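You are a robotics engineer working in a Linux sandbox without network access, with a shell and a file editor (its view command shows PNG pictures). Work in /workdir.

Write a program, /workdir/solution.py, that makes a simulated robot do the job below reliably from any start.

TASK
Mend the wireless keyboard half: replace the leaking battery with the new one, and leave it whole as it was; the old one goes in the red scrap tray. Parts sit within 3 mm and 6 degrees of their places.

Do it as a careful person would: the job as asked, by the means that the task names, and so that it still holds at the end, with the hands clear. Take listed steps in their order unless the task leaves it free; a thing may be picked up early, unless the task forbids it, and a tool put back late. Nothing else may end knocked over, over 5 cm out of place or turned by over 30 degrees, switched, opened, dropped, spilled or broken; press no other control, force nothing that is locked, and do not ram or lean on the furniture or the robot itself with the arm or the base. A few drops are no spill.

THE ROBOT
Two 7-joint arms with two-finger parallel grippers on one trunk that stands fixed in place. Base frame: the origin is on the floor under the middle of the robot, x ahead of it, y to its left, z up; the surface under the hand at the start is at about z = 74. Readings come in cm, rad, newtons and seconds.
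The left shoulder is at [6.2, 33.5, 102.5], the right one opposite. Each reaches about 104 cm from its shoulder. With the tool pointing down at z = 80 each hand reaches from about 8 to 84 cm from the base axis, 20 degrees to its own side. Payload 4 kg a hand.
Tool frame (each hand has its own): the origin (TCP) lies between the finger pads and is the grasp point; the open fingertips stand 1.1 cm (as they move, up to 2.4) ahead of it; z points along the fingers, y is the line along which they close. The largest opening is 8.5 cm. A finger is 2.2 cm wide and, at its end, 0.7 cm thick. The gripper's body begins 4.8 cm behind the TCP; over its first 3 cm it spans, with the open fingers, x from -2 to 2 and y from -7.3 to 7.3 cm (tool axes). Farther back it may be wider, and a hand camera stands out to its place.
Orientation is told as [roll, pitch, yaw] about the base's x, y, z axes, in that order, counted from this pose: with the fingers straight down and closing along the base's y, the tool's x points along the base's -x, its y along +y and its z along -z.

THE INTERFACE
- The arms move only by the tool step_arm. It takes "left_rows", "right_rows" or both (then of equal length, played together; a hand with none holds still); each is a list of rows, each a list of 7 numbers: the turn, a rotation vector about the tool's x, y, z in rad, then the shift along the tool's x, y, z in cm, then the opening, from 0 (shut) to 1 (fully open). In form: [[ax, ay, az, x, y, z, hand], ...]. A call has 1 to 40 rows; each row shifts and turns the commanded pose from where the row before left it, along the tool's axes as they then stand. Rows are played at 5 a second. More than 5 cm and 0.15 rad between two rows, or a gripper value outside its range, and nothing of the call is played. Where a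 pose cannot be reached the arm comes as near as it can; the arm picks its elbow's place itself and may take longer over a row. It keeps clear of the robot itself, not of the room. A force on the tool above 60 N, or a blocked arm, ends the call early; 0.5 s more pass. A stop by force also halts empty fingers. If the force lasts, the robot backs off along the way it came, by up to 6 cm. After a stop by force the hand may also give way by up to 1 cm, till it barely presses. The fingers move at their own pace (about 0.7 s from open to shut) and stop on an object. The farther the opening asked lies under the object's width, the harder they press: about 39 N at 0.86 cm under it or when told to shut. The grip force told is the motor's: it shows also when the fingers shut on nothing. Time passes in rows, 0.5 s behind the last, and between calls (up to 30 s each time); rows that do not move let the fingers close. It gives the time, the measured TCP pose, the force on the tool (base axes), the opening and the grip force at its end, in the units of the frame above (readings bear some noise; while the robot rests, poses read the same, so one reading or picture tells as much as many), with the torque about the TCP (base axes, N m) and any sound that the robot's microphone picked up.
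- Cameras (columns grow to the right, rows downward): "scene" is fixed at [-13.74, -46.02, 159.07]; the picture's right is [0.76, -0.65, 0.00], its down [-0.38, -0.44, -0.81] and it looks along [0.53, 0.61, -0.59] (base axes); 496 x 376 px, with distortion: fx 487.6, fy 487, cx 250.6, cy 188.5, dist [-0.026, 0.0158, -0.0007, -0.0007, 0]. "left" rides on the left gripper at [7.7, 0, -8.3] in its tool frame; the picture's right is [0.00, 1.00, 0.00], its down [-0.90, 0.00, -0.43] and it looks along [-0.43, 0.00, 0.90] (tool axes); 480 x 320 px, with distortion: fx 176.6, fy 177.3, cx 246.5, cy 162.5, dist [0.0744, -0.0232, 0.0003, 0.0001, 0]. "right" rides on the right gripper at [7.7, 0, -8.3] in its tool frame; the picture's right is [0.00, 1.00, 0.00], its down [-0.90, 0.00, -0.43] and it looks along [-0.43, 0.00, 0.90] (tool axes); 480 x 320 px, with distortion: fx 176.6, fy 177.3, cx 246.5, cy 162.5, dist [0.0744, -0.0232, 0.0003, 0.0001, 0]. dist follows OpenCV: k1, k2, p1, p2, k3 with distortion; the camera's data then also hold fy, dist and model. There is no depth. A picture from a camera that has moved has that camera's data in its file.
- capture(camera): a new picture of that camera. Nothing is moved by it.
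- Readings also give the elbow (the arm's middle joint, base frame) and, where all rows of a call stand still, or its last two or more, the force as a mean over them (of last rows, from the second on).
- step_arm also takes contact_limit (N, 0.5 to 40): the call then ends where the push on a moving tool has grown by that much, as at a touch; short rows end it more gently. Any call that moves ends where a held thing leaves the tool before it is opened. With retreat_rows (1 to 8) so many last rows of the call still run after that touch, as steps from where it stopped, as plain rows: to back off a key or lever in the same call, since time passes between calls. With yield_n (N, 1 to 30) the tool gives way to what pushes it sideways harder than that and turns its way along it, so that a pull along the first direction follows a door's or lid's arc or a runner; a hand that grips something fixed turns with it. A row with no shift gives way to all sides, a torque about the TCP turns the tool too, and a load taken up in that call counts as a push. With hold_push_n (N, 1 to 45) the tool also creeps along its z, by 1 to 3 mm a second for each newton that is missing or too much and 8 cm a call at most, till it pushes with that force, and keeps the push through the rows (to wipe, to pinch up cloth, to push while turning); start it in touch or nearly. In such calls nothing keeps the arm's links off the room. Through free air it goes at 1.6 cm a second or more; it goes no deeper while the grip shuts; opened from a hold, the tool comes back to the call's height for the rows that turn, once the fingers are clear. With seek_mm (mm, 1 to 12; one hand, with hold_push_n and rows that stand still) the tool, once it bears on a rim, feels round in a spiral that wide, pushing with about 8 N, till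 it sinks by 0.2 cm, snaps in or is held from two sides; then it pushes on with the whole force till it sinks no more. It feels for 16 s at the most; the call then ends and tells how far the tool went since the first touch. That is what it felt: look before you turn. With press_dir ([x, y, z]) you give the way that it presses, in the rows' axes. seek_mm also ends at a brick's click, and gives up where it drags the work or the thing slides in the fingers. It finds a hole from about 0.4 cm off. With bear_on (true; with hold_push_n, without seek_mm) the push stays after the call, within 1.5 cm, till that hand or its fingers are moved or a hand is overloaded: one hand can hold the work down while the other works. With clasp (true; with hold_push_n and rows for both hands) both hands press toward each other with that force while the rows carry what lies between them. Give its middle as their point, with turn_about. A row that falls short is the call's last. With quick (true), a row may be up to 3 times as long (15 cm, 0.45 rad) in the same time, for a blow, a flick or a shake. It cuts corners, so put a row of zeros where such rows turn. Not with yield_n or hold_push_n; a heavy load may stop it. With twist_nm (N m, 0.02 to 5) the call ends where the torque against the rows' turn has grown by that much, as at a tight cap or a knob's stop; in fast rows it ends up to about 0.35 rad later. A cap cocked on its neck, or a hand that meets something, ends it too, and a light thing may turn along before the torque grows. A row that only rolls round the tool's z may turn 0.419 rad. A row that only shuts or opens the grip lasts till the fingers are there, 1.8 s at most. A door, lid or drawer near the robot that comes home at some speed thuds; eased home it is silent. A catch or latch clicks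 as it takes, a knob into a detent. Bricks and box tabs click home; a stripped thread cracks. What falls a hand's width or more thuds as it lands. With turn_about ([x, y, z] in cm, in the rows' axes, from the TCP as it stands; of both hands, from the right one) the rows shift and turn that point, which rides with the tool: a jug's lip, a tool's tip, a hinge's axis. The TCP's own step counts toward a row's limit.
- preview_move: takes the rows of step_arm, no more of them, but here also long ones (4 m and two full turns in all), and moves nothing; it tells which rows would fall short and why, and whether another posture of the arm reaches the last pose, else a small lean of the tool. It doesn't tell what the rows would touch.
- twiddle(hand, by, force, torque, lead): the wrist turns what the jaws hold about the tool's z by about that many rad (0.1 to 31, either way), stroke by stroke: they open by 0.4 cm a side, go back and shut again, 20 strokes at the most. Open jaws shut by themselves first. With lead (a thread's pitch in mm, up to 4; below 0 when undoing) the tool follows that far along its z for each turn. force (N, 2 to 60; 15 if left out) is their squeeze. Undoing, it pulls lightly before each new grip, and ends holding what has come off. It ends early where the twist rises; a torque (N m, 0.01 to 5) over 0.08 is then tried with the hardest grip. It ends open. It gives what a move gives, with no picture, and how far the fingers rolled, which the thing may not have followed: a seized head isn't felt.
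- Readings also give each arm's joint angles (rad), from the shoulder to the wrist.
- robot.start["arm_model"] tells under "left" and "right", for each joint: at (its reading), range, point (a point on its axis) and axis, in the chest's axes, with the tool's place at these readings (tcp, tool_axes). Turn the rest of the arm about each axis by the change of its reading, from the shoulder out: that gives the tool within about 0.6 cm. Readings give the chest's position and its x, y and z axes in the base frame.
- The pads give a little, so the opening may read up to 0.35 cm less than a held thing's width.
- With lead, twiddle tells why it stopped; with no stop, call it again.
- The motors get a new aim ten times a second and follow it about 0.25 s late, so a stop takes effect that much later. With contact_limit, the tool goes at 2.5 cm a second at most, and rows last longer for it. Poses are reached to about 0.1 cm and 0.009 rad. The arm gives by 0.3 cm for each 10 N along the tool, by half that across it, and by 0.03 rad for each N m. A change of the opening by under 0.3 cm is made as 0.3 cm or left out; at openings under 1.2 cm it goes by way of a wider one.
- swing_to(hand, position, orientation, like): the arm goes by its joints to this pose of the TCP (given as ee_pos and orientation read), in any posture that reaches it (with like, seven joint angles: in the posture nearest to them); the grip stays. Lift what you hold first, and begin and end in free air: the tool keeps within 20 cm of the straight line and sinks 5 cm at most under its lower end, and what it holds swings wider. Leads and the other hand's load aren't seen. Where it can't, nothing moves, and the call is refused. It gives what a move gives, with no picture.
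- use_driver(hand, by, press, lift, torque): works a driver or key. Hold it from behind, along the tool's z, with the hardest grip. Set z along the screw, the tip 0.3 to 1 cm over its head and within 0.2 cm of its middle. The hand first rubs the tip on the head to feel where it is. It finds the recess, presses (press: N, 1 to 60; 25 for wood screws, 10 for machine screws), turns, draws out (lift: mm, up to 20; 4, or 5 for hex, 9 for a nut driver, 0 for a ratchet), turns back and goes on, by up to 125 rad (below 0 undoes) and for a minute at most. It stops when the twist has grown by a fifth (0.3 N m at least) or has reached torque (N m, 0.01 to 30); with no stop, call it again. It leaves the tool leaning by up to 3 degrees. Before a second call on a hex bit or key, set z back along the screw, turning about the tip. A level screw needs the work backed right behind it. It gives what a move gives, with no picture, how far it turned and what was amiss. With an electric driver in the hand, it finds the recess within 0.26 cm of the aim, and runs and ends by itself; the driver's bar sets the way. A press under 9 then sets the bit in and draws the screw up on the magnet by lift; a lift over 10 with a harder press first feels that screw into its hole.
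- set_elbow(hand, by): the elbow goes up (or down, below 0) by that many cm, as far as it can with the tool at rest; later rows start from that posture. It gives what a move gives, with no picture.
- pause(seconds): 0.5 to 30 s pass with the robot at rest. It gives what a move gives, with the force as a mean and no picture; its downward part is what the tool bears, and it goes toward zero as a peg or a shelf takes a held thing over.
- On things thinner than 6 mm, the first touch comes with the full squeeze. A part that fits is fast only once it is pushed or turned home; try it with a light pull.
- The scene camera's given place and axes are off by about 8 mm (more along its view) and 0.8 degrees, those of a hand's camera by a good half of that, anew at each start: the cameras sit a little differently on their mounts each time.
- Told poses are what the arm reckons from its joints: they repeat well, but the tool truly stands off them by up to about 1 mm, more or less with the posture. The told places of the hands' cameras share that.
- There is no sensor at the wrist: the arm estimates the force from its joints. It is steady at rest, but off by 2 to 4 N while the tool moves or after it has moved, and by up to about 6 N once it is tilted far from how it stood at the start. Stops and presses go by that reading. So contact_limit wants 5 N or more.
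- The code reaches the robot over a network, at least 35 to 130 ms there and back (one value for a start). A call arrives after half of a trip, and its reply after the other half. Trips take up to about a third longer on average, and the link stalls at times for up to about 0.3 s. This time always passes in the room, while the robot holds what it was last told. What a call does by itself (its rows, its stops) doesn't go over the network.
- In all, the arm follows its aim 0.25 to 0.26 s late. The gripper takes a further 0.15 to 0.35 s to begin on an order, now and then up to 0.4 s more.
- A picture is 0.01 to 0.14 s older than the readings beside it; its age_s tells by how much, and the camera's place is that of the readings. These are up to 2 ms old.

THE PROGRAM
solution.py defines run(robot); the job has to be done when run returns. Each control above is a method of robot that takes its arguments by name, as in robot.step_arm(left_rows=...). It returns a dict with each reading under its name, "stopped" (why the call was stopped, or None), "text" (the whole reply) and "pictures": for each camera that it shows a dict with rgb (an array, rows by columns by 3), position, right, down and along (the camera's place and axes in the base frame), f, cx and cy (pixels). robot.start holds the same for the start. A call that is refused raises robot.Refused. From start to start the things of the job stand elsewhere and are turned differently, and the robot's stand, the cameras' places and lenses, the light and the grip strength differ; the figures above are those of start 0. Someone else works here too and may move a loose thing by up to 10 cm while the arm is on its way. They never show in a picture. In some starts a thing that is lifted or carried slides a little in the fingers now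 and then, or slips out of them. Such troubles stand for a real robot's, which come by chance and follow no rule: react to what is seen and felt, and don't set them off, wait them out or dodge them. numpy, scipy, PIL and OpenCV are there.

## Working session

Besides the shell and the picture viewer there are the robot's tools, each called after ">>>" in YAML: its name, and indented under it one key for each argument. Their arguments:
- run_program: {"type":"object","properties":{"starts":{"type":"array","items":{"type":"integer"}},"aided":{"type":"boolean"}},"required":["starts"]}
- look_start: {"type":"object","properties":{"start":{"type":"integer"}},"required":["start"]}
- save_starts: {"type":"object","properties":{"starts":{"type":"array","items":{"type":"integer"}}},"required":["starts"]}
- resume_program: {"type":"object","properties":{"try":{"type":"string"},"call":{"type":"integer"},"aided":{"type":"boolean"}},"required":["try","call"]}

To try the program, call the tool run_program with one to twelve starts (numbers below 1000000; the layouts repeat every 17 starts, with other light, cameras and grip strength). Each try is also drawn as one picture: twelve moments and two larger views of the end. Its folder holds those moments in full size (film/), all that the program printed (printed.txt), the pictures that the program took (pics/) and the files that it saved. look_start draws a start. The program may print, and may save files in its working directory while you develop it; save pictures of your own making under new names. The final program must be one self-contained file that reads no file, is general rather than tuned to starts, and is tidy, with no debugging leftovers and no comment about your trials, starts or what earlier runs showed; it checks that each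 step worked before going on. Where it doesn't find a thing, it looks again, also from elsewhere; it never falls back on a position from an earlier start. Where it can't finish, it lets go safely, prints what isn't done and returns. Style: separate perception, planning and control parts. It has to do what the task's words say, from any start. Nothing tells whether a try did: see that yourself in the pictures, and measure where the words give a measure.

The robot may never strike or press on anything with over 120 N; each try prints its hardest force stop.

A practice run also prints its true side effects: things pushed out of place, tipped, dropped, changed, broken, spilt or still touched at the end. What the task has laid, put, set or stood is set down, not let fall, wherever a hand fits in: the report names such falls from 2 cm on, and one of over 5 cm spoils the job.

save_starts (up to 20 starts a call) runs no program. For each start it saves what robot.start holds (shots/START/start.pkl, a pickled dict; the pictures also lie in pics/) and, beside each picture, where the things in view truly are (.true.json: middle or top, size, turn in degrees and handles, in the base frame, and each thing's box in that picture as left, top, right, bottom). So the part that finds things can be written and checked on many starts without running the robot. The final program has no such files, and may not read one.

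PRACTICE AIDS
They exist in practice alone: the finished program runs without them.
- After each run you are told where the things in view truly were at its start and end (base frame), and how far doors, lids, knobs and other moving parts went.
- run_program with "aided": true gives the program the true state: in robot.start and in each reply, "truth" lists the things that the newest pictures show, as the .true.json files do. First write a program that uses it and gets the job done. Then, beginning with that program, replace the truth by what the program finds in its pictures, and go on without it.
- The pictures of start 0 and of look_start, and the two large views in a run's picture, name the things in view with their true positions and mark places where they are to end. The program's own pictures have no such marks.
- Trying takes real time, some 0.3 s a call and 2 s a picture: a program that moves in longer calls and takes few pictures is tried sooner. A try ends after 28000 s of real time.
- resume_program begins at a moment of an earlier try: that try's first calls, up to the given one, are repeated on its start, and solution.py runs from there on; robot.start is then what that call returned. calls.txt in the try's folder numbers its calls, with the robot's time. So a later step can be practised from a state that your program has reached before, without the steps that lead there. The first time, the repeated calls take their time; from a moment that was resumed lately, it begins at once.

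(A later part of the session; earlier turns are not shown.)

View /workdir/dev/m.png

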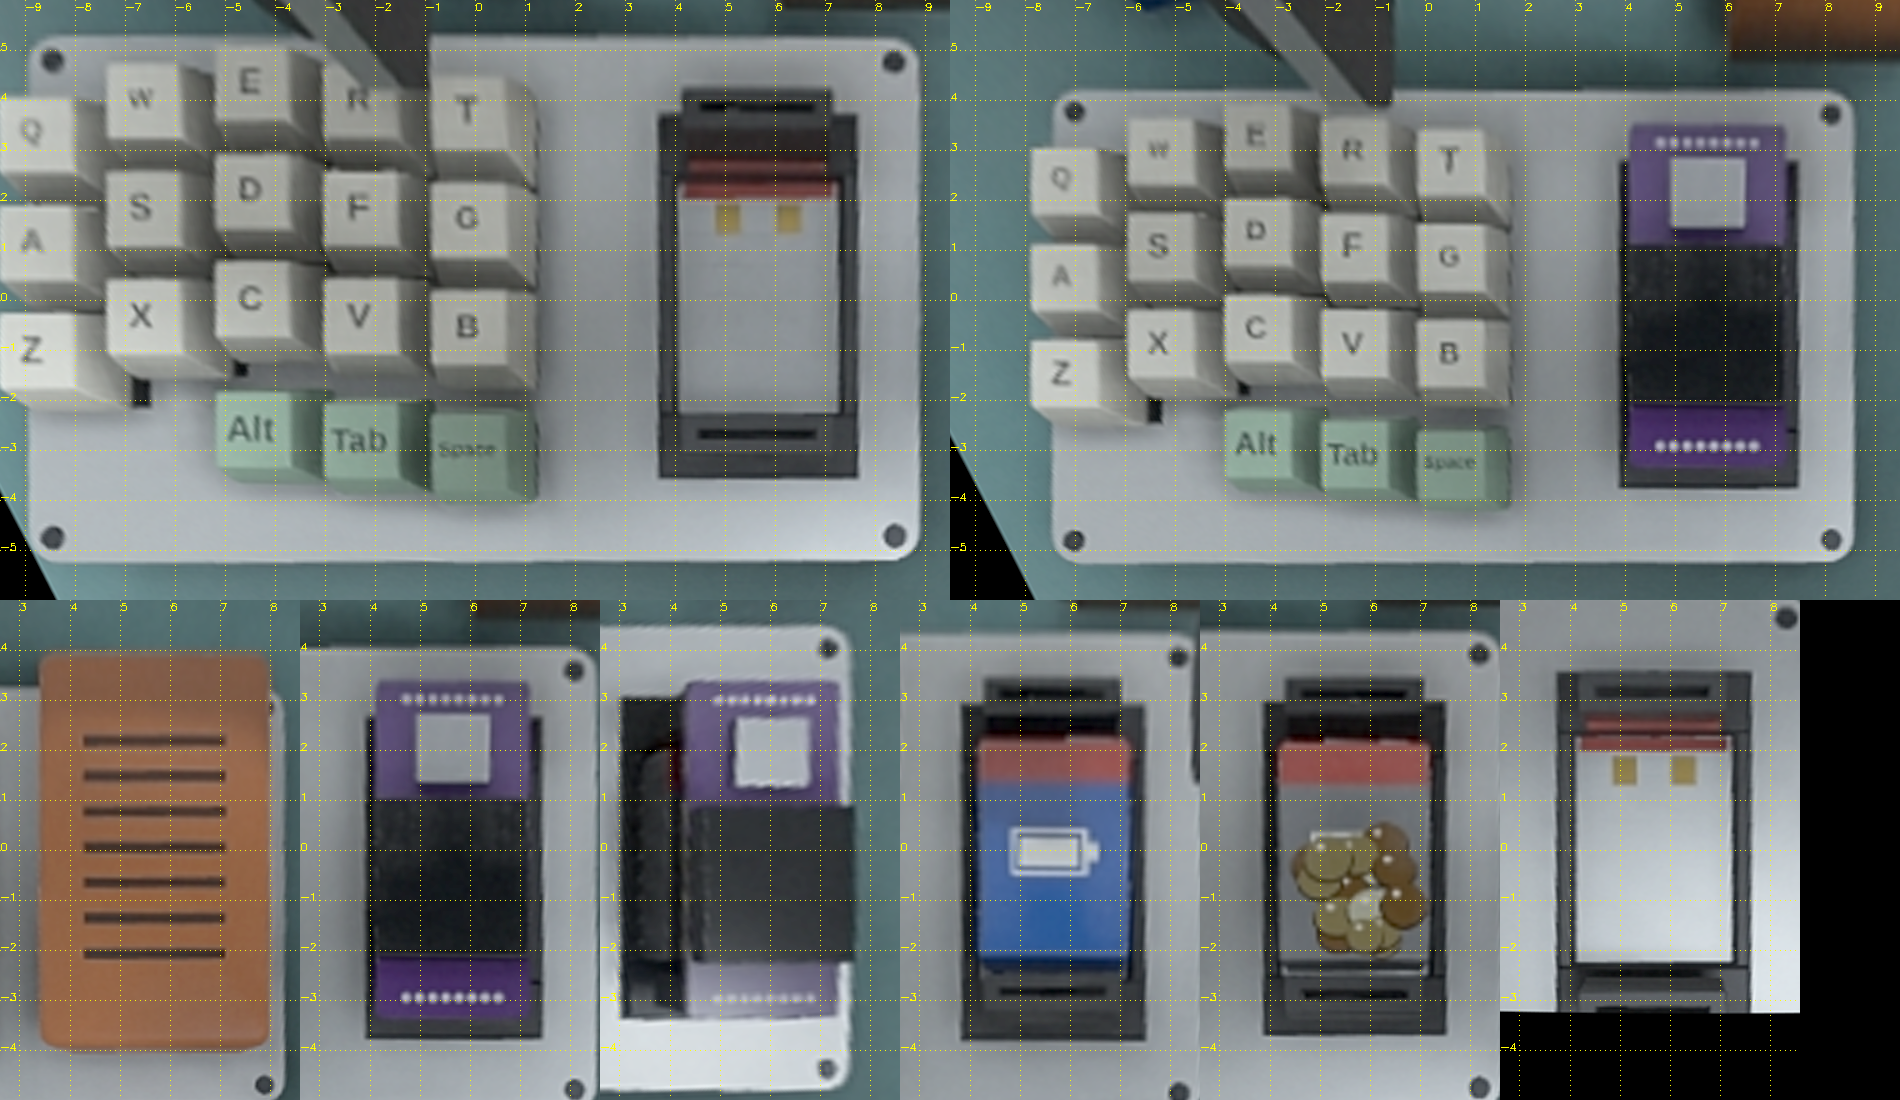

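```bash
mkdir -p /workdir/dev/src; cd /workdir/dev; cat > fit0.py <<'E'
import pickle,glob,cv2,numpy as np,itertools
from scipy.spatial.transform import Rotation
from scipy.optimize import least_squares
np.set_printoptions(precision=3, suppress=True, linewidth=200)
def frame(p=(0,0,0),r=(0,0,0)):
    T=np.eye(4); T[:3,:3]=Rotation.from_rotvec(r).as_matrix(); T[:3,3]=p; return T
def ap(T,X): return X@T[:3,:3].T+T[:3,3]
inv=np.linalg.inv
class View:
    def __init__(s,p):
        s.p=p; s.rgb=cv2.GaussianBlur(p['rgb'].astype(np.float32),(0,0),0.6); s.T=np.eye(4); s.T[:3,:3]=np.array([p['right'],p['down'],p['along']]).T; s.T[:3,3]=p['position']
        t,R=p['tool'][p['cam']]; s.tool=np.eye(4); s.tool[:3,:3]=R; s.tool[:3,3]=t; s.w=p['width'][p['cam']]
    def cam(s,h): return s.T@frame(h[:3],h[3:6])
    def proj(s,X,h):
        p=s.p; q=ap(inv(s.cam(h)),X); z=np.maximum(q[...,2],1e-3); x=q[...,0]/z; y=q[...,1]/z
        k1,k2,p1,p2,k3=p['dist']; r2=np.minimum(x*x+y*y,3.5); d=1+(k1+h[10])*r2+k2*r2*r2
        return np.stack([p['f']*(1+h[6])*(x*d+2*p1*x*y+p2*(r2+2*x*x))+p['cx']+h[8],p['fy']*(1+h[7])*(y*d+p1*(r2+2*y*y)+2*p2*x*y)+p['cy']+h[9]],-1)
def line(a,b,out,tint,step=0.25,trim=0.1):
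    a,b=np.array(a,float),np.array(b,float); L=np.linalg.norm(b-a); n=max(1,int(round((L-2*trim)/step)))
    return a,b,np.array(out,float),np.array(tint,float),n,trim
def rect(x0,x1,y0,y1,z,tint,sides='lrbt',**k):
    L={'l':((x0,y0,z),(x0,y1,z),(-1,0,0)),'r':((x1,y0,z),(x1,y1,z),(1,0,0)),'b':((x0,y0,z),(x1,y0,z),(0,-1,0)),'t':((x0,y1,z),(x1,y1,z),(0,1,0))}
    return [line(*L[s],tint,**k) for s in sides]
def disc(x,y,z,r,tint):
    o=[]
    for a in np.arange(12)*np.pi/6:
        n=np.array([np.cos(a),np.sin(a),0]); t=np.cross([0,0,1],n)*0.01; c=np.array([x,y,z])+r*n; o.append((c-t,c+t,n,np.array(tint,float),1,0))
    return o
def samples(lines,ns=None):
    P=[];T=[];O=[];C=[];I=[]
    for i,(a,b,o,c,n,trim) in enumerate(lines):
        if ns is not None: n=ns[i]
        L=np.linalg.norm(b-a); t=(b-a)/L; trim=min(trim,L/2); u=trim+(np.arange(n)+.5)/n*(L-2*trim)
        P.append(a+u[:,None]*t); T+=[t]*n; O+=[o]*n; C+=[c]*n; I+=[i]*n
    return np.vstack(P),np.array(T),np.array(O),np.array(C),np.array(I)
def blocked(eye,X,boxes):
    m=np.zeros(len(X),bool)
    for T,lo,hi in boxes:
        Ti=inv(T); e=ap(Ti,eye); d=ap(Ti,X)-e; d=np.where(abs(d)<1e-9,1e-9,d); a=(np.array(lo)-e)/d; b=(np.array(hi)-e)/d
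        n=np.minimum(a,b).max(1); f=np.maximum(a,b).min(1); m|=(n<f)&(n<0.992)&(f>0)
    return m
def handboxes(v):
    w=v.w; tip=np.sqrt(5.75**2-(w/2-.55)**2)-3.3; o=[]
    for s in(1,-1):
        for x,y0,y1,z0,z1 in[(1.25,w/2-.12,w/2+1.5,tip-4,tip+.12),(2.1,w/2-.2,7.5,-9,tip-3.4)]:
            o.append((v.tool,(-x,min(s*y0,s*y1),z0),(x,max(s*y0,s*y1),z1)))
    return o
def match(v,h,X,T,O,C,R):
    u=v.proj(X,h); t=v.proj(X+T*.05,h)-u; n=np.c_[-t[:,1],t[:,0]]; n/=np.linalg.norm(n,axis=1)[:,None]+1e-12
    n*=np.sign(((v.proj(X+O*.05,h)-u)*n).sum(1))[:,None]; t=np.c_[n[:,1],-n[:,0]]
    s=np.arange(-R-1.5,R+1.51,0.5); pr=0
    for k in(-1,0,1):
        g=(u[:,None]+s[None,:,None]*n[:,None]+k*t[:,None]).astype(np.float32); pr=pr+(cv2.remap(v.rgb,g[...,0],g[...,1],cv2.INTER_CUBIC,borderMode=cv2.BORDER_REPLICATE)*C[:,None]).sum(2)/3
    d=pr[:,:-2]-pr[:,2:]; s=s[1:-1]; m=d[:,1:-1]; pk=(m>=d[:,:-2])&(m>=d[:,2:])
    j=(m*pk*np.exp(-.5*(s[1:-1]/(R*.7))**2)).argmax(1)+1; i=np.arange(len(X)); a,b,c=d[i,j-1],d[i,j],d[i,j+1]
    off=s[j]+0.5*np.clip(.5*(a-c)/(a-2*b+c-1e-9),-.5,.5)
    ok=pk[i,j-1]&(b>3)&(u>4).all(1)&(u<[475,315]).all(1)
    return u+off[:,None]*n,n,ok
DARK=(-.33,-.34,-.33); LIGHT=(.33,.34,.33)
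def kb(g,bay):
    L=rect(-g['kx'],g['kx'],-g['ky'],g['ky'],1.7,(1,0,0),step=0.5,trim=0.9)
    for a,b in itertools.product((1,-1),repeat=2): L+=disc(a*g['sx'],b*g['sy'],g['sz'],g['sr'],DARK)
    return L
KB=[((-8,-2.4,1.7),(1.4,4.2,3.15)),((-4.2,-4.3,1.7),(1.4,0,3.1))]
def tpose(t): return frame([*t['centre'][:2],t['foot_top_z'][0]],[0,0,np.radians(t['yaw'])])
def others(v,skip):
    o=handboxes(v)
    for n,t in v.p['truth'].items():
        if 'keyboard' in n: o+=[(tpose(t),*b) for b in KB]
        elif n!=skip and 'leaflet' not in n: s=np.array(t['size']); o.append((tpose(t),(-s[0]/2-.15,-s[1]/2-.15,0),(s[0]/2+.15,s[1]/2+.15,s[2]+.05)))
    return o
G=dict(kx=8.8,ky=5.2,sx=8.33,sy=4.72,sz=1.72,sr=0.22)
def calib(V,free=(),intr=True,h0=None,g0=G):
    K0=tpose(V[0].p['truth']['wireless keyboard half']); ns=[l[4] for l in kb(G,0)]
    x=np.r_[np.zeros(11) if h0 is None else h0,0,0,0,0,0,[g0[k] for k in free]]
    sig=np.r_[[1]*3,[.02]*3,np.array([.02,.02,3,3,.02])*(1 if intr else 1e-4),[9]*3,[.002]*2,[1]*len(free)]; x0=x.copy(); x0[:11]=0
    def un(x):
        g=dict(g0); g.update(zip(free,x[16:])); K=K0@frame([x[11],x[12],0],[x[14],x[15],x[13]]); P,T,O,C,I=samples(kb(g,0),ns); return ap(K,P),T@K[:3,:3].T,O@K[:3,:3].T,C,K
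    for R in(16,16,10,6,4,2,2):
        P,T,O,C,K=un(x); M=[]
        for v in V:
            u,n,ok=match(v,x,P,T,O,C,R); ok&=~blocked(v.cam(x)[:3,3],P,others(v,''))
            if R>8: ok&=C[:,0]>0
            M.append((u,n,ok))
        def res(x):
            P=un(x)[0]; return np.r_[np.concatenate([((v.proj(P,x)-u)*n).sum(1)[ok] for v,(u,n,ok) in zip(V,M)]),(x-x0)/sig*.3]
        s=least_squares(res,x,loss='cauchy' ,f_scale=R*.15,x_scale=sig,max_nfev=15); x=s.x
    return x,un(x)[4],np.median(abs(s.fun[:-len(x)]))
def load(f): return View(pickle.load(open(f,'rb')))
if __name__=='__main__':
    sets={'7':[f'../runs/{n}.pkl' for n in['002_start7/a0','002_start7/a1','002_start7/a2','004_start7/b0','004_start7/b1','004_start7/b2','004_start7/b3']]}
    for s in[4,41,11,16,28,10,14]: sets[s]=sorted(glob.glob(f'../runs/010_start{s}/0[1-4]*.pkl'))
    for k,f in sets.items():
        V=[load(a) for a in f]; print(k,V[0].p['f'],V[0].p['fy'],V[0].p['cx'],V[0].p['cy'],V[0].p['dist'],(inv(V[0].tool)@V[0].T)[:3,3])
        for intr in(0,1):
            x,K,r=calib(V,list(G) if 1 else(),intr); print('  ',x[:11],x[11:16],x[16:],round(r,3))
E
python3 fit0.py
```

```text
7 176.6 177.3 246.5 162.5 [ 0.074 -0.023  0.     0.     0.   ] [ 7.746 -0.11  -8.281]
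   [-0.457  0.813  1.072  0.005  0.013 -0.003  0.    -0.    -0.     0.     0.   ] [0.063 0.045 0.017 0.007 0.001] [8.831 5.18  8.32  4.661 1.752 0.205] 0.173
   [-0.422  0.822  1.08   0.004  0.009 -0.003 -0.005 -0.006 -0.452  0.278  0.005] [ 0.079  0.056  0.016  0.008 -0.003] [8.818 5.188 8.307 4.672 1.752 0.21 ] 0.159
4 176.6 177.3 246.5 162.5 [ 0.074 -0.023  0.     0.     0.   ] [ 7.717 -0.101 -8.298]
   [-0.114 -0.286 -0.811 -0.003 -0.001 -0.007 -0.     0.    -0.     0.    -0.   ] [-0.151 -0.099  0.004 -0.007 -0.006] [8.812 5.224 8.302 4.712 1.721 0.204] 0.086
   [-0.178 -0.201 -0.858 -0.009 -0.003 -0.006  0.007  0.005 -1.126  1.817 -0.006] [-0.143 -0.094  0.003 -0.005 -0.003] [8.778 5.196 8.276 4.69  1.716 0.203] 0.083
41 176.6 177.3 246.5 162.5 [ 0.074 -0.023  0.     0.     0.   ] [ 7.791  0.076 -8.375]
   [-0.208  0.48  -0.802  0.002 -0.002  0.01  -0.     0.    -0.     0.     0.   ] [-0.015  0.16   0.006 -0.003 -0.001] [8.831 5.226 8.329 4.715 1.706 0.205] 0.086
   [-0.295  0.51  -0.826 -0.001 -0.003  0.01   0.004  0.002 -1.155  0.888 -0.003] [-0.014  0.165  0.006 -0.001 -0.   ] [8.814 5.214 8.318 4.707 1.699 0.204] 0.065
11 176.6 177.3 246.5 162.5 [ 0.074 -0.023  0.     0.     0.   ] [ 7.695 -0.077 -8.334]
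   [-0.015  0.041  0.077 -0.003 -0.004  0.002 -0.     0.    -0.     0.     0.   ] [-0.178 -0.087  0.002 -0.003 -0.001] [8.85  5.248 8.325 4.725 1.715 0.19 ] 0.091
   [-0.169 -0.011  0.132 -0.002 -0.002  0.002 -0.003 -0.002 -1.324 -0.554  0.001] [-0.177 -0.085  0.003  0.    -0.001] [8.852 5.248 8.334 4.72  1.698 0.192] 0.075
16 176.6 177.3 246.5 162.5 [ 0.074 -0.023  0.     0.     0.   ] [ 7.82  -0.008 -8.299]
   [-0.142  0.205  0.427 -0.006 -0.003 -0.002  0.    -0.     0.    -0.     0.   ] [-0.066  0.097 -0.    -0.     0.005] [8.829 5.208 8.332 4.712 1.724 0.22 ] 0.09
   [-0.168 -0.051  0.413 -0.002 -0.    -0.001 -0.006  0.     0.347 -3.451  0.008] [-0.076  0.094 -0.     0.001  0.003] [8.874 5.247 8.377 4.741 1.72  0.221] 0.079
28 176.6 177.3 246.5 162.5 [ 0.074 -0.023  0.     0.     0.   ] [ 7.527 -0.082 -8.335]
   [ 0.275 -0.212 -0.194  0.002 -0.001 -0.006 -0.     0.    -0.     0.     0.   ] [ 0.015 -0.227  0.008 -0.002 -0.004] [8.82  5.217 8.311 4.705 1.698 0.203] 0.091
   [ 0.163 -0.102  0.001  0.005 -0.    -0.008 -0.01  -0.013 -1.097  0.618 -0.001] [ 0.013 -0.223  0.011  0.001 -0.005] [8.808 5.213 8.305 4.702 1.693 0.202] 0.079
10 176.6 177.3 246.5 162.5 [ 0.074 -0.023  0.     0.     0.   ] [ 7.542  0.018 -8.335]
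   [ 0.023  0.259 -0.71   0.005  0.     0.006  0.    -0.    -0.    -0.    -0.   ] [ 0.089 -0.07  -0.006 -0.    -0.   ] [8.825 5.215 8.325 4.717 1.733 0.219] 0.07
   [-0.031  0.147 -0.748  0.003 -0.001  0.008  0.002  0.004 -0.791 -0.489 -0.002] [ 0.089 -0.066 -0.007  0.001 -0.   ] [8.826 5.215 8.33  4.719 1.724 0.219] 0.057
14 176.6 177.3 246.5 162.5 [ 0.074 -0.023  0.     0.     0.   ] [ 7.641 -0.125 -8.347]
   [ 0.103  0.36  -0.508 -0.006  0.003  0.009  0.    -0.     0.    -0.     0.   ] [-0.132 -0.06   0.006  0.     0.001] [8.815 5.228 8.297 4.701 1.708 0.181] 0.078
   [ 0.07   0.496 -0.472 -0.002  0.006  0.006 -0.002 -0.006  0.153  0.38   0.004] [-0.133 -0.062  0.01   0.001  0.001] [8.815 5.229 8.294 4.698 1.712 0.181] 0.075
```

```bash
cd /workdir; ls; ls dev runs; cat dev/base.py; cat dev/e9.py
```

```text
dev
pics
runs
shots
solution.py
start0
dev:
all_left.png
all_right.png
all_scene.png
base.py
cam.py
e1.py
e2.py
e3.py
e4.py
e5.py
e6.py
e7.py
e8.py
e9.py
fit0.py
g1.py
k1.py
lay.py
m.png
m2.png
mos.py
o1.py
o2.py
p.sh
src
zoom.py

runs:
002_start7
003_start7
004_start7
005_start7
006_start7
007_start7
008_start7
009_start7
010_start10
010_start11
010_start14
010_start16
010_start24
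010_start28
010_start4
010_start41
import numpy as np, cv2, pickle, os, json
from scipy.spatial.transform import Rotation as Rot
np.set_printoptions(precision=3, suppress=True, linewidth=200)
R0=np.diag([-1.,1,-1])
def rz(d): return Rot.from_euler('z',d,degrees=True).as_matrix()
def ry(d): return Rot.from_euler('y',d,degrees=True).as_matrix()
def rx(d): return Rot.from_euler('x',d,degrees=True).as_matrix()
class B:
    def __init__(s,robot):
        s.r=robot; s.last=robot.start; s.truth={}; s.upd(robot.start)
        s.g={h:(min(1,s.last[h+'_width']/8.5) if s.last[h+'_grasp_force']<3 else 0.0) for h in('left','right')}
        s.n=0
    def upd(s,rep):
        for t in rep.get('truth',[]) or []:
            if isinstance(t,dict) and 'centre' in t: s.truth[t['name']]=t
        if 'left_ee_pos' in rep: s.last=rep
        return rep
    def pose(s,h):
        return np.array(s.last[h+'_ee_pos'],float), Rot.from_euler('xyz',s.last[h+'_orientation']).as_matrix()@R0
    def rows(s,h,p,R,g,step=3.0,astep=0.14,start=None):
        p0,Rr=start or s.pose(h)
        if R is None: R=Rr
        rv=Rot.from_matrix(Rr.T@R).as_rotvec(); d=np.array(p)-p0
        n=int(max(1,np.ceil(np.linalg.norm(d)/step),np.ceil(np.linalg.norm(rv)/astep)))
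        rows=[]
        for i in range(n):
            Ri=Rr@Rot.from_rotvec(rv*i/n).as_matrix()
            rows.append([*map(float,rv/n),*map(float,Ri.T@d/n),float(g)])
        return rows
    def show(s,h,tag=''):
        l=s.last
        extra=[x for x in l['text'].split('\n') if not x.startswith(('left_','right_','chest','t:','left joints allow','right joints allow'))]
        print(tag,h,'t',l['t'],l[h+'_ee_pos'],l[h+'_orientation'],'F',l[h+'_ft_force'],'M',l[h+'_moment'],'w',l[h+'_width'],'gf',l[h+'_grasp_force'],(l['stopped'] or '')[:75],[e[:300] for e in extra if not e.startswith('stopped')])
    def go(s,h,p,R=None,g=None,step=3.0,tag='',**k):
        if g is not None: s.g[h]=g
        rows=s.rows(h,p,R,s.g[h],step)
        for i in range(0,len(rows),40):
            rep=s.upd(s.r.step_arm(**{h+'_rows':rows[i:i+40]},**k)); s.show(h,tag)
            if rep['stopped']: break
        return rep
    def grip(s,h,g,tag='grip'):
        s.g[h]=g
        rep=s.upd(s.r.step_arm(**{h+'_rows':[[0]*6+[g]]*3})); s.show(h,tag); return rep
    def cap(s,c,name):
        rep=s.upd(s.r.capture(camera=c)); p=rep['pictures'][c]
        d=dict(p); d['tool']={h:s.pose(h) for h in('left','right')}; d['truth']=dict(s.truth); d['cam']=c; d['width']={h:s.last[h+'_width'] for h in('left','right')}
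        pickle.dump(d,open(f'{name}.pkl','wb'))
        return rep
    def pt(s):
        for n,t in s.truth.items():
            if 'macro' not in n and 'four' not in n and 'rest' not in n: print('   ',t)
    def fine(s,h,p,R,n=4,tol=0.02):
        errs=[]
        for i in range(n):
            p0,Rr=s.pose(h); e=np.linalg.norm(p0-p); a=np.linalg.norm(Rot.from_matrix(Rr.T@R).as_rotvec()); errs.append((round(float(e),3),round(float(a),4)))
            if e<tol and a<0.004: break
            s.upd(s.r.step_arm(**{h+'_rows':s.rows(h,p,R,s.g[h])}))
        return errs
def tr(b,*names):
    for n in names:
        t=b.truth[n]; print('      ',n,t['centre'],t['yaw'],t['tilt'],t['foot_top_z'])
def wrap(a,lo): return (a-lo)%360+lo
def run(robot):
    b=B(robot); h='left'; k=[0]
    def cap(n): k[0]+=1; b.cap(h,f'{k[0]:02d}_{n}')
    def P(n): t=b.truth[n]; return np.array([*t['centre'][:2],t['foot_top_z'][0]]),wrap(t['yaw']+90,-310)
    prev={}
    old=b.upd
    def upd(rep):
        old(rep)
        for n,t in b.truth.items():
            if n in prev and n!=held[0] and (np.linalg.norm(np.array(t['centre'])-prev[n]['centre'])>0.35): print('!! MOVED',n,prev[n]['centre'],prev[n]['yaw'],'->',t['centre'],t['yaw'],t['tilt'],'t',b.last['t'])
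            prev[n]=t
        if rep['stopped'] and 'changed by' not in rep['stopped'] and 'it sank' not in rep['stopped']: print('!! STOP',rep['stopped'])
        return rep
    held=[None]; b.upd=upd; upd(robot.start)
    def inhand(n,tag):
        p,R=b.pose(h); t=b.truth[n]; print('IH',n,tag,np.round(R.T@(np.array(t['centre'])-p),2),round(wrap(t['yaw']+90-np.degrees(b.last[h+'_orientation'][2]),-180),1),t['tilt'],b.last[h+'_width'],b.last[h+'_grasp_force'])
    def goy(p,yaw,**kw):
        cur=wrap(np.degrees(b.last[h+'_orientation'][2]),-311)
        if abs(cur-yaw)>150:
            rep=b.go(h,(b.pose(h)[0]+p)/2,rz((cur+yaw)/2)@R0,**kw)
            if rep['stopped']: return rep
        return b.go(h,p,rz(yaw)@R0,**kw)
    b.go('right',[37,-25,105])
    for i,dy in enumerate([-140,-70,0]):
        c,yaw=P('wireless keyboard half'); goy(c+rz(yaw+dy)@[3,0,11],yaw+dy); cap('cal')
    GZ={'controller guard':3.0,'controller board':2.8,'leaking battery':2.7,'new battery':2.7}
    def pick(n):
        c,yaw=P(n); g=0.72 if 'guard' in n else 0.55
        goy(np.r_[c[:2],83],yaw,g=g); cap('hover')
        c,yaw=P(n); goy(np.r_[c[:2],82],yaw)
        goy(c+[0,0,GZ[n]],yaw,step=0.5,contact_limit=7); held[0]=n
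        b.grip(h,0); inhand(n,'grip')
        rep=goy(np.r_[c[:2],81.5],yaw,step=1); inhand(n,'lift')
        return not rep['stopped']
    def move(n,dest,seat=0):
        for a in range(3):
            if pick(n):
                c,yaw=dest()
                rep=goy(np.r_[c[:2],81.5],yaw); inhand(n,'carry')
                if not rep['stopped']:
                    c,yaw=dest(); q,qy=P(n); p,_=b.pose(h); off=p-q; yaw+=wrap(yaw-qy,-180)
                    goy(c+off+[0,0,1.0 if seat!=3 else 2.6],yaw,step=1); cap('held'); inhand(n,'above')
                    if seat>=2:
                        rep=b.upd(robot.step_arm(left_rows=[[0,0,0,0,0,0.0,0]]*3,hold_push_n=20,seek_mm=2)); b.show(h); print('IH snap' if 'snap' in rep['text'] else '!! no snap')
                    else: goy(c+off+[0,0,-.3],yaw,step=0.15,contact_limit=5)
                    inhand(n,'down')
                    b.grip(h,0.72 if 'guard' in n else 0.5); held[0]=None
                    goy(np.r_[c[:2],83],yaw); cap('after'); return
            held[0]=None; print('!! lost',b.truth[n]); b.grip(h,0.7); goy(np.r_[b.pose(h)[0][:2],85],P(n)[1]); cap('lost'); print('!! lost',b.truth[n])
    def spot():
        T=P('red scrap tray')[0]; best=None
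        for x in np.arange(-14,4.1):
            for y in np.arange(-2,32):
                q=T+[x,y,0]; d=1e9
                for n,t in b.truth.items():
                    if n==held[0] or 'leaflet' in n: continue
                    l=np.abs((rz(-t['yaw'])@(q-t['centre']))[:2])-np.array(t['size'][:2])/2; d=min(d,np.linalg.norm(np.maximum(l,0)))
                if best is None or d>best[0]: best=(d,q)
        return best[1],0
    def seat(z):
        c,yaw=P('wireless keyboard half'); return c+rz(yaw-90)@[5.6,0,z],yaw
    move('controller guard',spot); move('controller board',spot)
    move('leaking battery',lambda:(P('red scrap tray')[0]+[0,0,.4],0))
    move('new battery',lambda:seat(1.7),1); move('controller board',lambda:seat(2.6),2); move('controller guard',lambda:seat(1.7),3)
    print(' '*2100)
```

```bash
cd /workdir; cat dev/fit0.py; cat dev/k1.py; cat dev/cam.py; cat dev/lay.py; cat dev/mos.py dev/zoom.py dev/p.sh
```

```text
import pickle,glob,cv2,numpy as np,itertools
from scipy.spatial.transform import Rotation
from scipy.optimize import least_squares
np.set_printoptions(precision=3, suppress=True, linewidth=200)
def frame(p=(0,0,0),r=(0,0,0)):
    T=np.eye(4); T[:3,:3]=Rotation.from_rotvec(r).as_matrix(); T[:3,3]=p; return T
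def ap(T,X): return X@T[:3,:3].T+T[:3,3]
inv=np.linalg.inv
class View:
    def __init__(s,p):
        s.p=p; s.rgb=cv2.GaussianBlur(p['rgb'].astype(np.float32),(0,0),0.6); s.T=np.eye(4); s.T[:3,:3]=np.array([p['right'],p['down'],p['along']]).T; s.T[:3,3]=p['position']
        t,R=p['tool'][p['cam']]; s.tool=np.eye(4); s.tool[:3,:3]=R; s.tool[:3,3]=t; s.w=p['width'][p['cam']]
    def cam(s,h): return s.T@frame(h[:3],h[3:6])
    def proj(s,X,h):
        p=s.p; q=ap(inv(s.cam(h)),X); z=np.maximum(q[...,2],1e-3); x=q[...,0]/z; y=q[...,1]/z
        k1,k2,p1,p2,k3=p['dist']; r2=np.minimum(x*x+y*y,3.5); d=1+(k1+h[10])*r2+k2*r2*r2
        return np.stack([p['f']*(1+h[6])*(x*d+2*p1*x*y+p2*(r2+2*x*x))+p['cx']+h[8],p['fy']*(1+h[7])*(y*d+p1*(r2+2*y*y)+2*p2*x*y)+p['cy']+h[9]],-1)
def line(a,b,out,tint,step=0.25,trim=0.1):
    a,b=np.array(a,float),np.array(b,float); L=np.linalg.norm(b-a); n=max(1,int(round((L-2*trim)/step)))
    return a,b,np.array(out,float),np.array(tint,float),n,trim
def rect(x0,x1,y0,y1,z,tint,sides='lrbt',**k):
    L={'l':((x0,y0,z),(x0,y1,z),(-1,0,0)),'r':((x1,y0,z),(x1,y1,z),(1,0,0)),'b':((x0,y0,z),(x1,y0,z),(0,-1,0)),'t':((x0,y1,z),(x1,y1,z),(0,1,0))}
    return [line(*L[s],tint,**k) for s in sides]
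def disc(x,y,z,r,tint):
    o=[]
    for a in np.arange(12)*np.pi/6:
        n=np.array([np.cos(a),np.sin(a),0]); t=np.cross([0,0,1],n)*0.01; c=np.array([x,y,z])+r*n; o.append((c-t,c+t,n,np.array(tint,float),1,0))
    return o
def samples(lines,ns=None):
    P=[];T=[];O=[];C=[];I=[]
    for i,(a,b,o,c,n,trim) in enumerate(lines):
        if ns is not None: n=ns[i]
        L=np.linalg.norm(b-a); t=(b-a)/L; trim=min(trim,L/2); u=trim+(np.arange(n)+.5)/n*(L-2*trim)
        P.append(a+u[:,None]*t); T+=[t]*n; O+=[o]*n; C+=[c]*n; I+=[i]*n
    return np.vstack(P),np.array(T),np.array(O),np.array(C),np.array(I)
def blocked(eye,X,boxes):
    m=np.zeros(len(X),bool)
    for T,lo,hi in boxes:
        Ti=inv(T); e=ap(Ti,eye); d=ap(Ti,X)-e; d=np.where(abs(d)<1e-9,1e-9,d); a=(np.array(lo)-e)/d; b=(np.array(hi)-e)/d
        n=np.minimum(a,b).max(1); f=np.maximum(a,b).min(1); m|=(n<f)&(n<0.992)&(f>0)
    return m
def handboxes(v):
    w=v.w; tip=np.sqrt(5.75**2-(w/2-.55)**2)-3.3; o=[]
    for s in(1,-1):
        for x,y0,y1,z0,z1 in[(1.25,w/2-.12,w/2+1.5,tip-4,tip+.12),(2.1,w/2-.2,7.5,-9,tip-3.4)]:
            o.append((v.tool,(-x,min(s*y0,s*y1),z0),(x,max(s*y0,s*y1),z1)))
    return o
def match(v,h,X,T,O,C,R):
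    u=v.proj(X,h); t=v.proj(X+T*.05,h)-u; n=np.c_[-t[:,1],t[:,0]]; n/=np.linalg.norm(n,axis=1)[:,None]+1e-12
    n*=np.sign(((v.proj(X+O*.05,h)-u)*n).sum(1))[:,None]; t=np.c_[n[:,1],-n[:,0]]
    s=np.arange(-R-1.5,R+1.51,0.5); pr=0
    for k in(-1,0,1):
        g=(u[:,None]+s[None,:,None]*n[:,None]+k*t[:,None]).astype(np.float32); pr=pr+(cv2.remap(v.rgb,g[...,0],g[...,1],cv2.INTER_CUBIC,borderMode=cv2.BORDER_REPLICATE)*C[:,None]).sum(2)/3
    d=pr[:,:-2]-pr[:,2:]; s=s[1:-1]; m=d[:,1:-1]; pk=(m>=d[:,:-2])&(m>=d[:,2:])
    j=(m*pk*np.exp(-.5*(s[1:-1]/(R*.7))**2)).argmax(1)+1; i=np.arange(len(X)); a,b,c=d[i,j-1],d[i,j],d[i,j+1]
    off=s[j]+0.5*np.clip(.5*(a-c)/(a-2*b+c-1e-9),-.5,.5)
    ok=pk[i,j-1]&(b>3)&(u>4).all(1)&(u<[475,315]).all(1)
    return u+off[:,None]*n,n,ok
DARK=(-.33,-.34,-.33); LIGHT=(.33,.34,.33)
def kb(g,bay):
    L=rect(-g['kx'],g['kx'],-g['ky'],g['ky'],1.7,(1,0,0),step=0.5,trim=0.9)
    for a,b in itertools.product((1,-1),repeat=2): L+=disc(a*g['sx'],b*g['sy'],g['sz'],g['sr'],DARK)
    return L
KB=[((-8,-2.4,1.7),(1.4,4.2,3.15)),((-4.2,-4.3,1.7),(1.4,0,3.1))]
def tpose(t): return frame([*t['centre'][:2],t['foot_top_z'][0]],[0,0,np.radians(t['yaw'])])
def others(v,skip):
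    o=handboxes(v)
    for n,t in v.p['truth'].items():
        if 'keyboard' in n: o+=[(tpose(t),*b) for b in KB]
        elif n!=skip and 'leaflet' not in n: s=np.array(t['size']); o.append((tpose(t),(-s[0]/2-.15,-s[1]/2-.15,0),(s[0]/2+.15,s[1]/2+.15,s[2]+.05)))
    return o
G=dict(kx=8.8,ky=5.2,sx=8.33,sy=4.72,sz=1.72,sr=0.22)
def calib(V,free=(),intr=True,h0=None,g0=G):
    K0=tpose(V[0].p['truth']['wireless keyboard half']); ns=[l[4] for l in kb(G,0)]
    x=np.r_[np.zeros(11) if h0 is None else h0,0,0,0,0,0,[g0[k] for k in free]]
    sig=np.r_[[1]*3,[.02]*3,np.array([.02,.02,3,3,.02])*(1 if intr else 1e-4),[9]*3,[.002]*2,[1]*len(free)]; x0=x.copy(); x0[:11]=0
    def un(x):
        g=dict(g0); g.update(zip(free,x[16:])); K=K0@frame([x[11],x[12],0],[x[14],x[15],x[13]]); P,T,O,C,I=samples(kb(g,0),ns); return ap(K,P),T@K[:3,:3].T,O@K[:3,:3].T,C,K
    for R in(16,16,10,6,4,2,2):
        P,T,O,C,K=un(x); M=[]
        for v in V:
            u,n,ok=match(v,x,P,T,O,C,R); ok&=~blocked(v.cam(x)[:3,3],P,others(v,''))
            if R>8: ok&=C[:,0]>0
            M.append((u,n,ok))
        def res(x):
            P=un(x)[0]; return np.r_[np.concatenate([((v.proj(P,x)-u)*n).sum(1)[ok] for v,(u,n,ok) in zip(V,M)]),(x-x0)/sig*.3]
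        s=least_squares(res,x,loss='cauchy' ,f_scale=R*.15,x_scale=sig,max_nfev=15); x=s.x
    return x,un(x)[4],np.median(abs(s.fun[:-len(x)]))
def load(f): return View(pickle.load(open(f,'rb')))
if __name__=='__main__':
    sets={'7':[f'../runs/{n}.pkl' for n in['002_start7/a0','002_start7/a1','002_start7/a2','004_start7/b0','004_start7/b1','004_start7/b2','004_start7/b3']]}
    for s in[4,41,11,16,28,10,14]: sets[s]=sorted(glob.glob(f'../runs/010_start{s}/0[1-4]*.pkl'))
    for k,f in sets.items():
        V=[load(a) for a in f]; print(k,V[0].p['f'],V[0].p['fy'],V[0].p['cx'],V[0].p['cy'],V[0].p['dist'],(inv(V[0].tool)@V[0].T)[:3,3])
        for intr in(0,1):
            x,K,r=calib(V,list(G) if 1 else(),intr); print('  ',x[:11],x[11:16],x[16:],round(r,3))
import numpy as np,pickle,re
from scipy.spatial.transform import Rotation as Rot
np.set_printoptions(precision=3, suppress=True, linewidth=200)
from base import rz,R0
d=pickle.load(open('../shots/7/start.pkl','rb')); m=d['arm_model']['left']
def fk(q):
    R=np.eye(3); t=np.zeros(3); P=[];A=[]
    for i in range(7):
        p=np.array(m['point'][i]); a=np.array(m['axis'][i]); P.append(R@p+t); A.append(R@a)
        r=Rot.from_rotvec(a*(q[i]-m['at'][i])).as_matrix(); t=t+R@(p-r@p); R=R@r
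    o=np.array(d['chest position'])
    return R@m['tcp']+t+o,R@np.array(m['tool_axes']).T,np.array(P)+o,np.array(A)
J=[]
for l in open('../runs/009_start7/printed.txt'):
    if l.startswith('J'):
        v=list(map(float,re.findall(r'-?[\d.]+',l))); J.append((np.array(v[:3]),v[3],np.array(v[4:11]),v[11:]))
for a,b in zip(J,J[1:]):
    q=a[2].copy()
    for s in np.linspace(0,1,30):
        p=a[0]+(b[0]-a[0])*s; R=rz(a[1]+(b[1]-a[1])*s)@R0
        for it in range(3):
            t,r,P,A=fk(q); Jm=np.r_[np.cross(A,t-P).T/100,A.T]
            q+=np.linalg.pinv(Jm)@np.r_[(p-t)/100,Rot.from_matrix(R@r.T).as_rotvec()]
    print(b[1],q-b[2],fk(q)[2][3]-b[3],fk(b[2])[0]-b[0])
for s in range(17):
    e=pickle.load(open(f'../shots/{s}/start.pkl','rb')); print(s,e['left_joint angles'],e['left_elbow'],e['right_elbow'])
import numpy as np,cv2,pickle,json
np.set_printoptions(precision=3, suppress=True, linewidth=200)
def Rc(p): return np.array([p['right'],p['down'],p['along']]).T
def proj(p,X):
    q=(np.asarray(X,float)-p['position'])@Rc(p); z=np.maximum(q[...,2],1e-3); x=q[...,0]/z; y=q[...,1]/z
    k1,k2,p1,p2,k3=p['dist']; r2=np.minimum(x*x+y*y,3.5); d=1+k1*r2+k2*r2*r2
    return np.stack([p['f']*(x*d+2*p1*x*y+p2*(r2+2*x*x))+p['cx'],p['fy']*(y*d+p1*(r2+2*y*y)+2*p2*x*y)+p['cy']],-1)
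def ray(p,uv):
    K=np.array([[p['f'],0,p['cx']],[0,p['fy'],p['cy']],[0,0,1]])
    n=cv2.undistortPointsIter(np.array(uv,float).reshape(-1,1,2),K,np.array(p['dist']),None,None,(3,50,1e-9)).reshape(-1,2)
    return np.c_[n,np.ones(len(n))]@Rc(p).T
def onz(p,uv,z):
    r=ray(p,uv); return p['position']+r*((z-p['position'][2])/r[:,2:3])
def ortho(p,x0,x1,y0,y1,z,res):
    xs=np.arange(x0,x1,res); ys=np.arange(y0,y1,res); X,Y=np.meshgrid(xs,ys,indexing='ij')
    uv=proj(p,np.stack([X,Y,X*0+z],-1)).astype(np.float32)
    return cv2.remap(p['rgb'],uv[...,0],uv[...,1],cv2.INTER_CUBIC)
import json,pickle,glob
for s in range(17):
    d=pickle.load(open(f'shots/{s}/start.pkl','rb'))
    T={}
    for c in ['left','right','scene']:
        for t in json.load(open(f'shots/{s}/pics/000_{c}.true.json'))['things']:
            if 'centre' in t: T[t['name']]=t
    print(s,d['left_ee_pos'],d['right_ee_pos'],d['chest position'],d['pictures']['scene']['position'], d['pictures']['left']['f'],d['pictures']['left']['rgb'].shape)
    for n,t in T.items(): print('    ',n,t['centre'],t['size'],t['yaw'],t['foot_top_z'])
import sys,pickle,cv2,numpy as np
d=sys.argv[1]; sc=float(sys.argv[2]); names=sys.argv[3:]
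ims=[]
for n in names:
    if n.endswith('.png'): im=cv2.imread(f'{d}/{n}')
    else: im=pickle.load(open(f'{d}/{n}.pkl','rb'))['rgb'][:,:,::-1]
    im=cv2.resize(im,(int(480*sc),int(320*sc)),interpolation=cv2.INTER_CUBIC); cv2.putText(im,n,(5,20),0,0.6,(0,255,255),1); ims.append(im)
k=2 if sc>=1.5 else 4
while len(ims)%k: ims.append(ims[0]*0)
cv2.imwrite('/workdir/dev/m.png',np.vstack([np.hstack(ims[i:i+k]) for i in range(0,len(ims),k)]))
import sys,pickle,cv2,numpy as np
# usage: zoom.py scale w h gamma file:x:y ...
sc,w,h,gam=int(sys.argv[1]),int(sys.argv[2]),int(sys.argv[3]),float(sys.argv[4]); ims=[]
for a in sys.argv[5:]:
    f,x,y=a.split(':'); x=int(x); y=int(y)
    im=cv2.imread(f) if f.endswith('png') else pickle.load(open(f+'.pkl','rb'))['rgb'][:,:,::-1]
    im=(255*(im[y:y+h,x:x+w]/255.)**gam).astype(np.uint8)
    ims.append(cv2.resize(im,None,fx=sc,fy=sc,interpolation=cv2.INTER_CUBIC))
k=max(1,min(len(ims),1950//(w*sc)))
while len(ims)%k: ims.append(ims[0]*0)
cv2.imwrite('/workdir/dev/m.png',np.vstack([np.hstack(ims[i:i+k]) for i in range(0,len(ims),k)]))
#!/bin/bash
d=$(ls -d /workdir/runs/* | tail -${1:-1})
for x in $d; do echo $x; cat $x/printed.txt | grep -v "^    {" | sed 's/M \[[^]]*\]//; s/(left hand): the force on the tool changed by as much as//' | cut -c1-${2:-330}; done
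```

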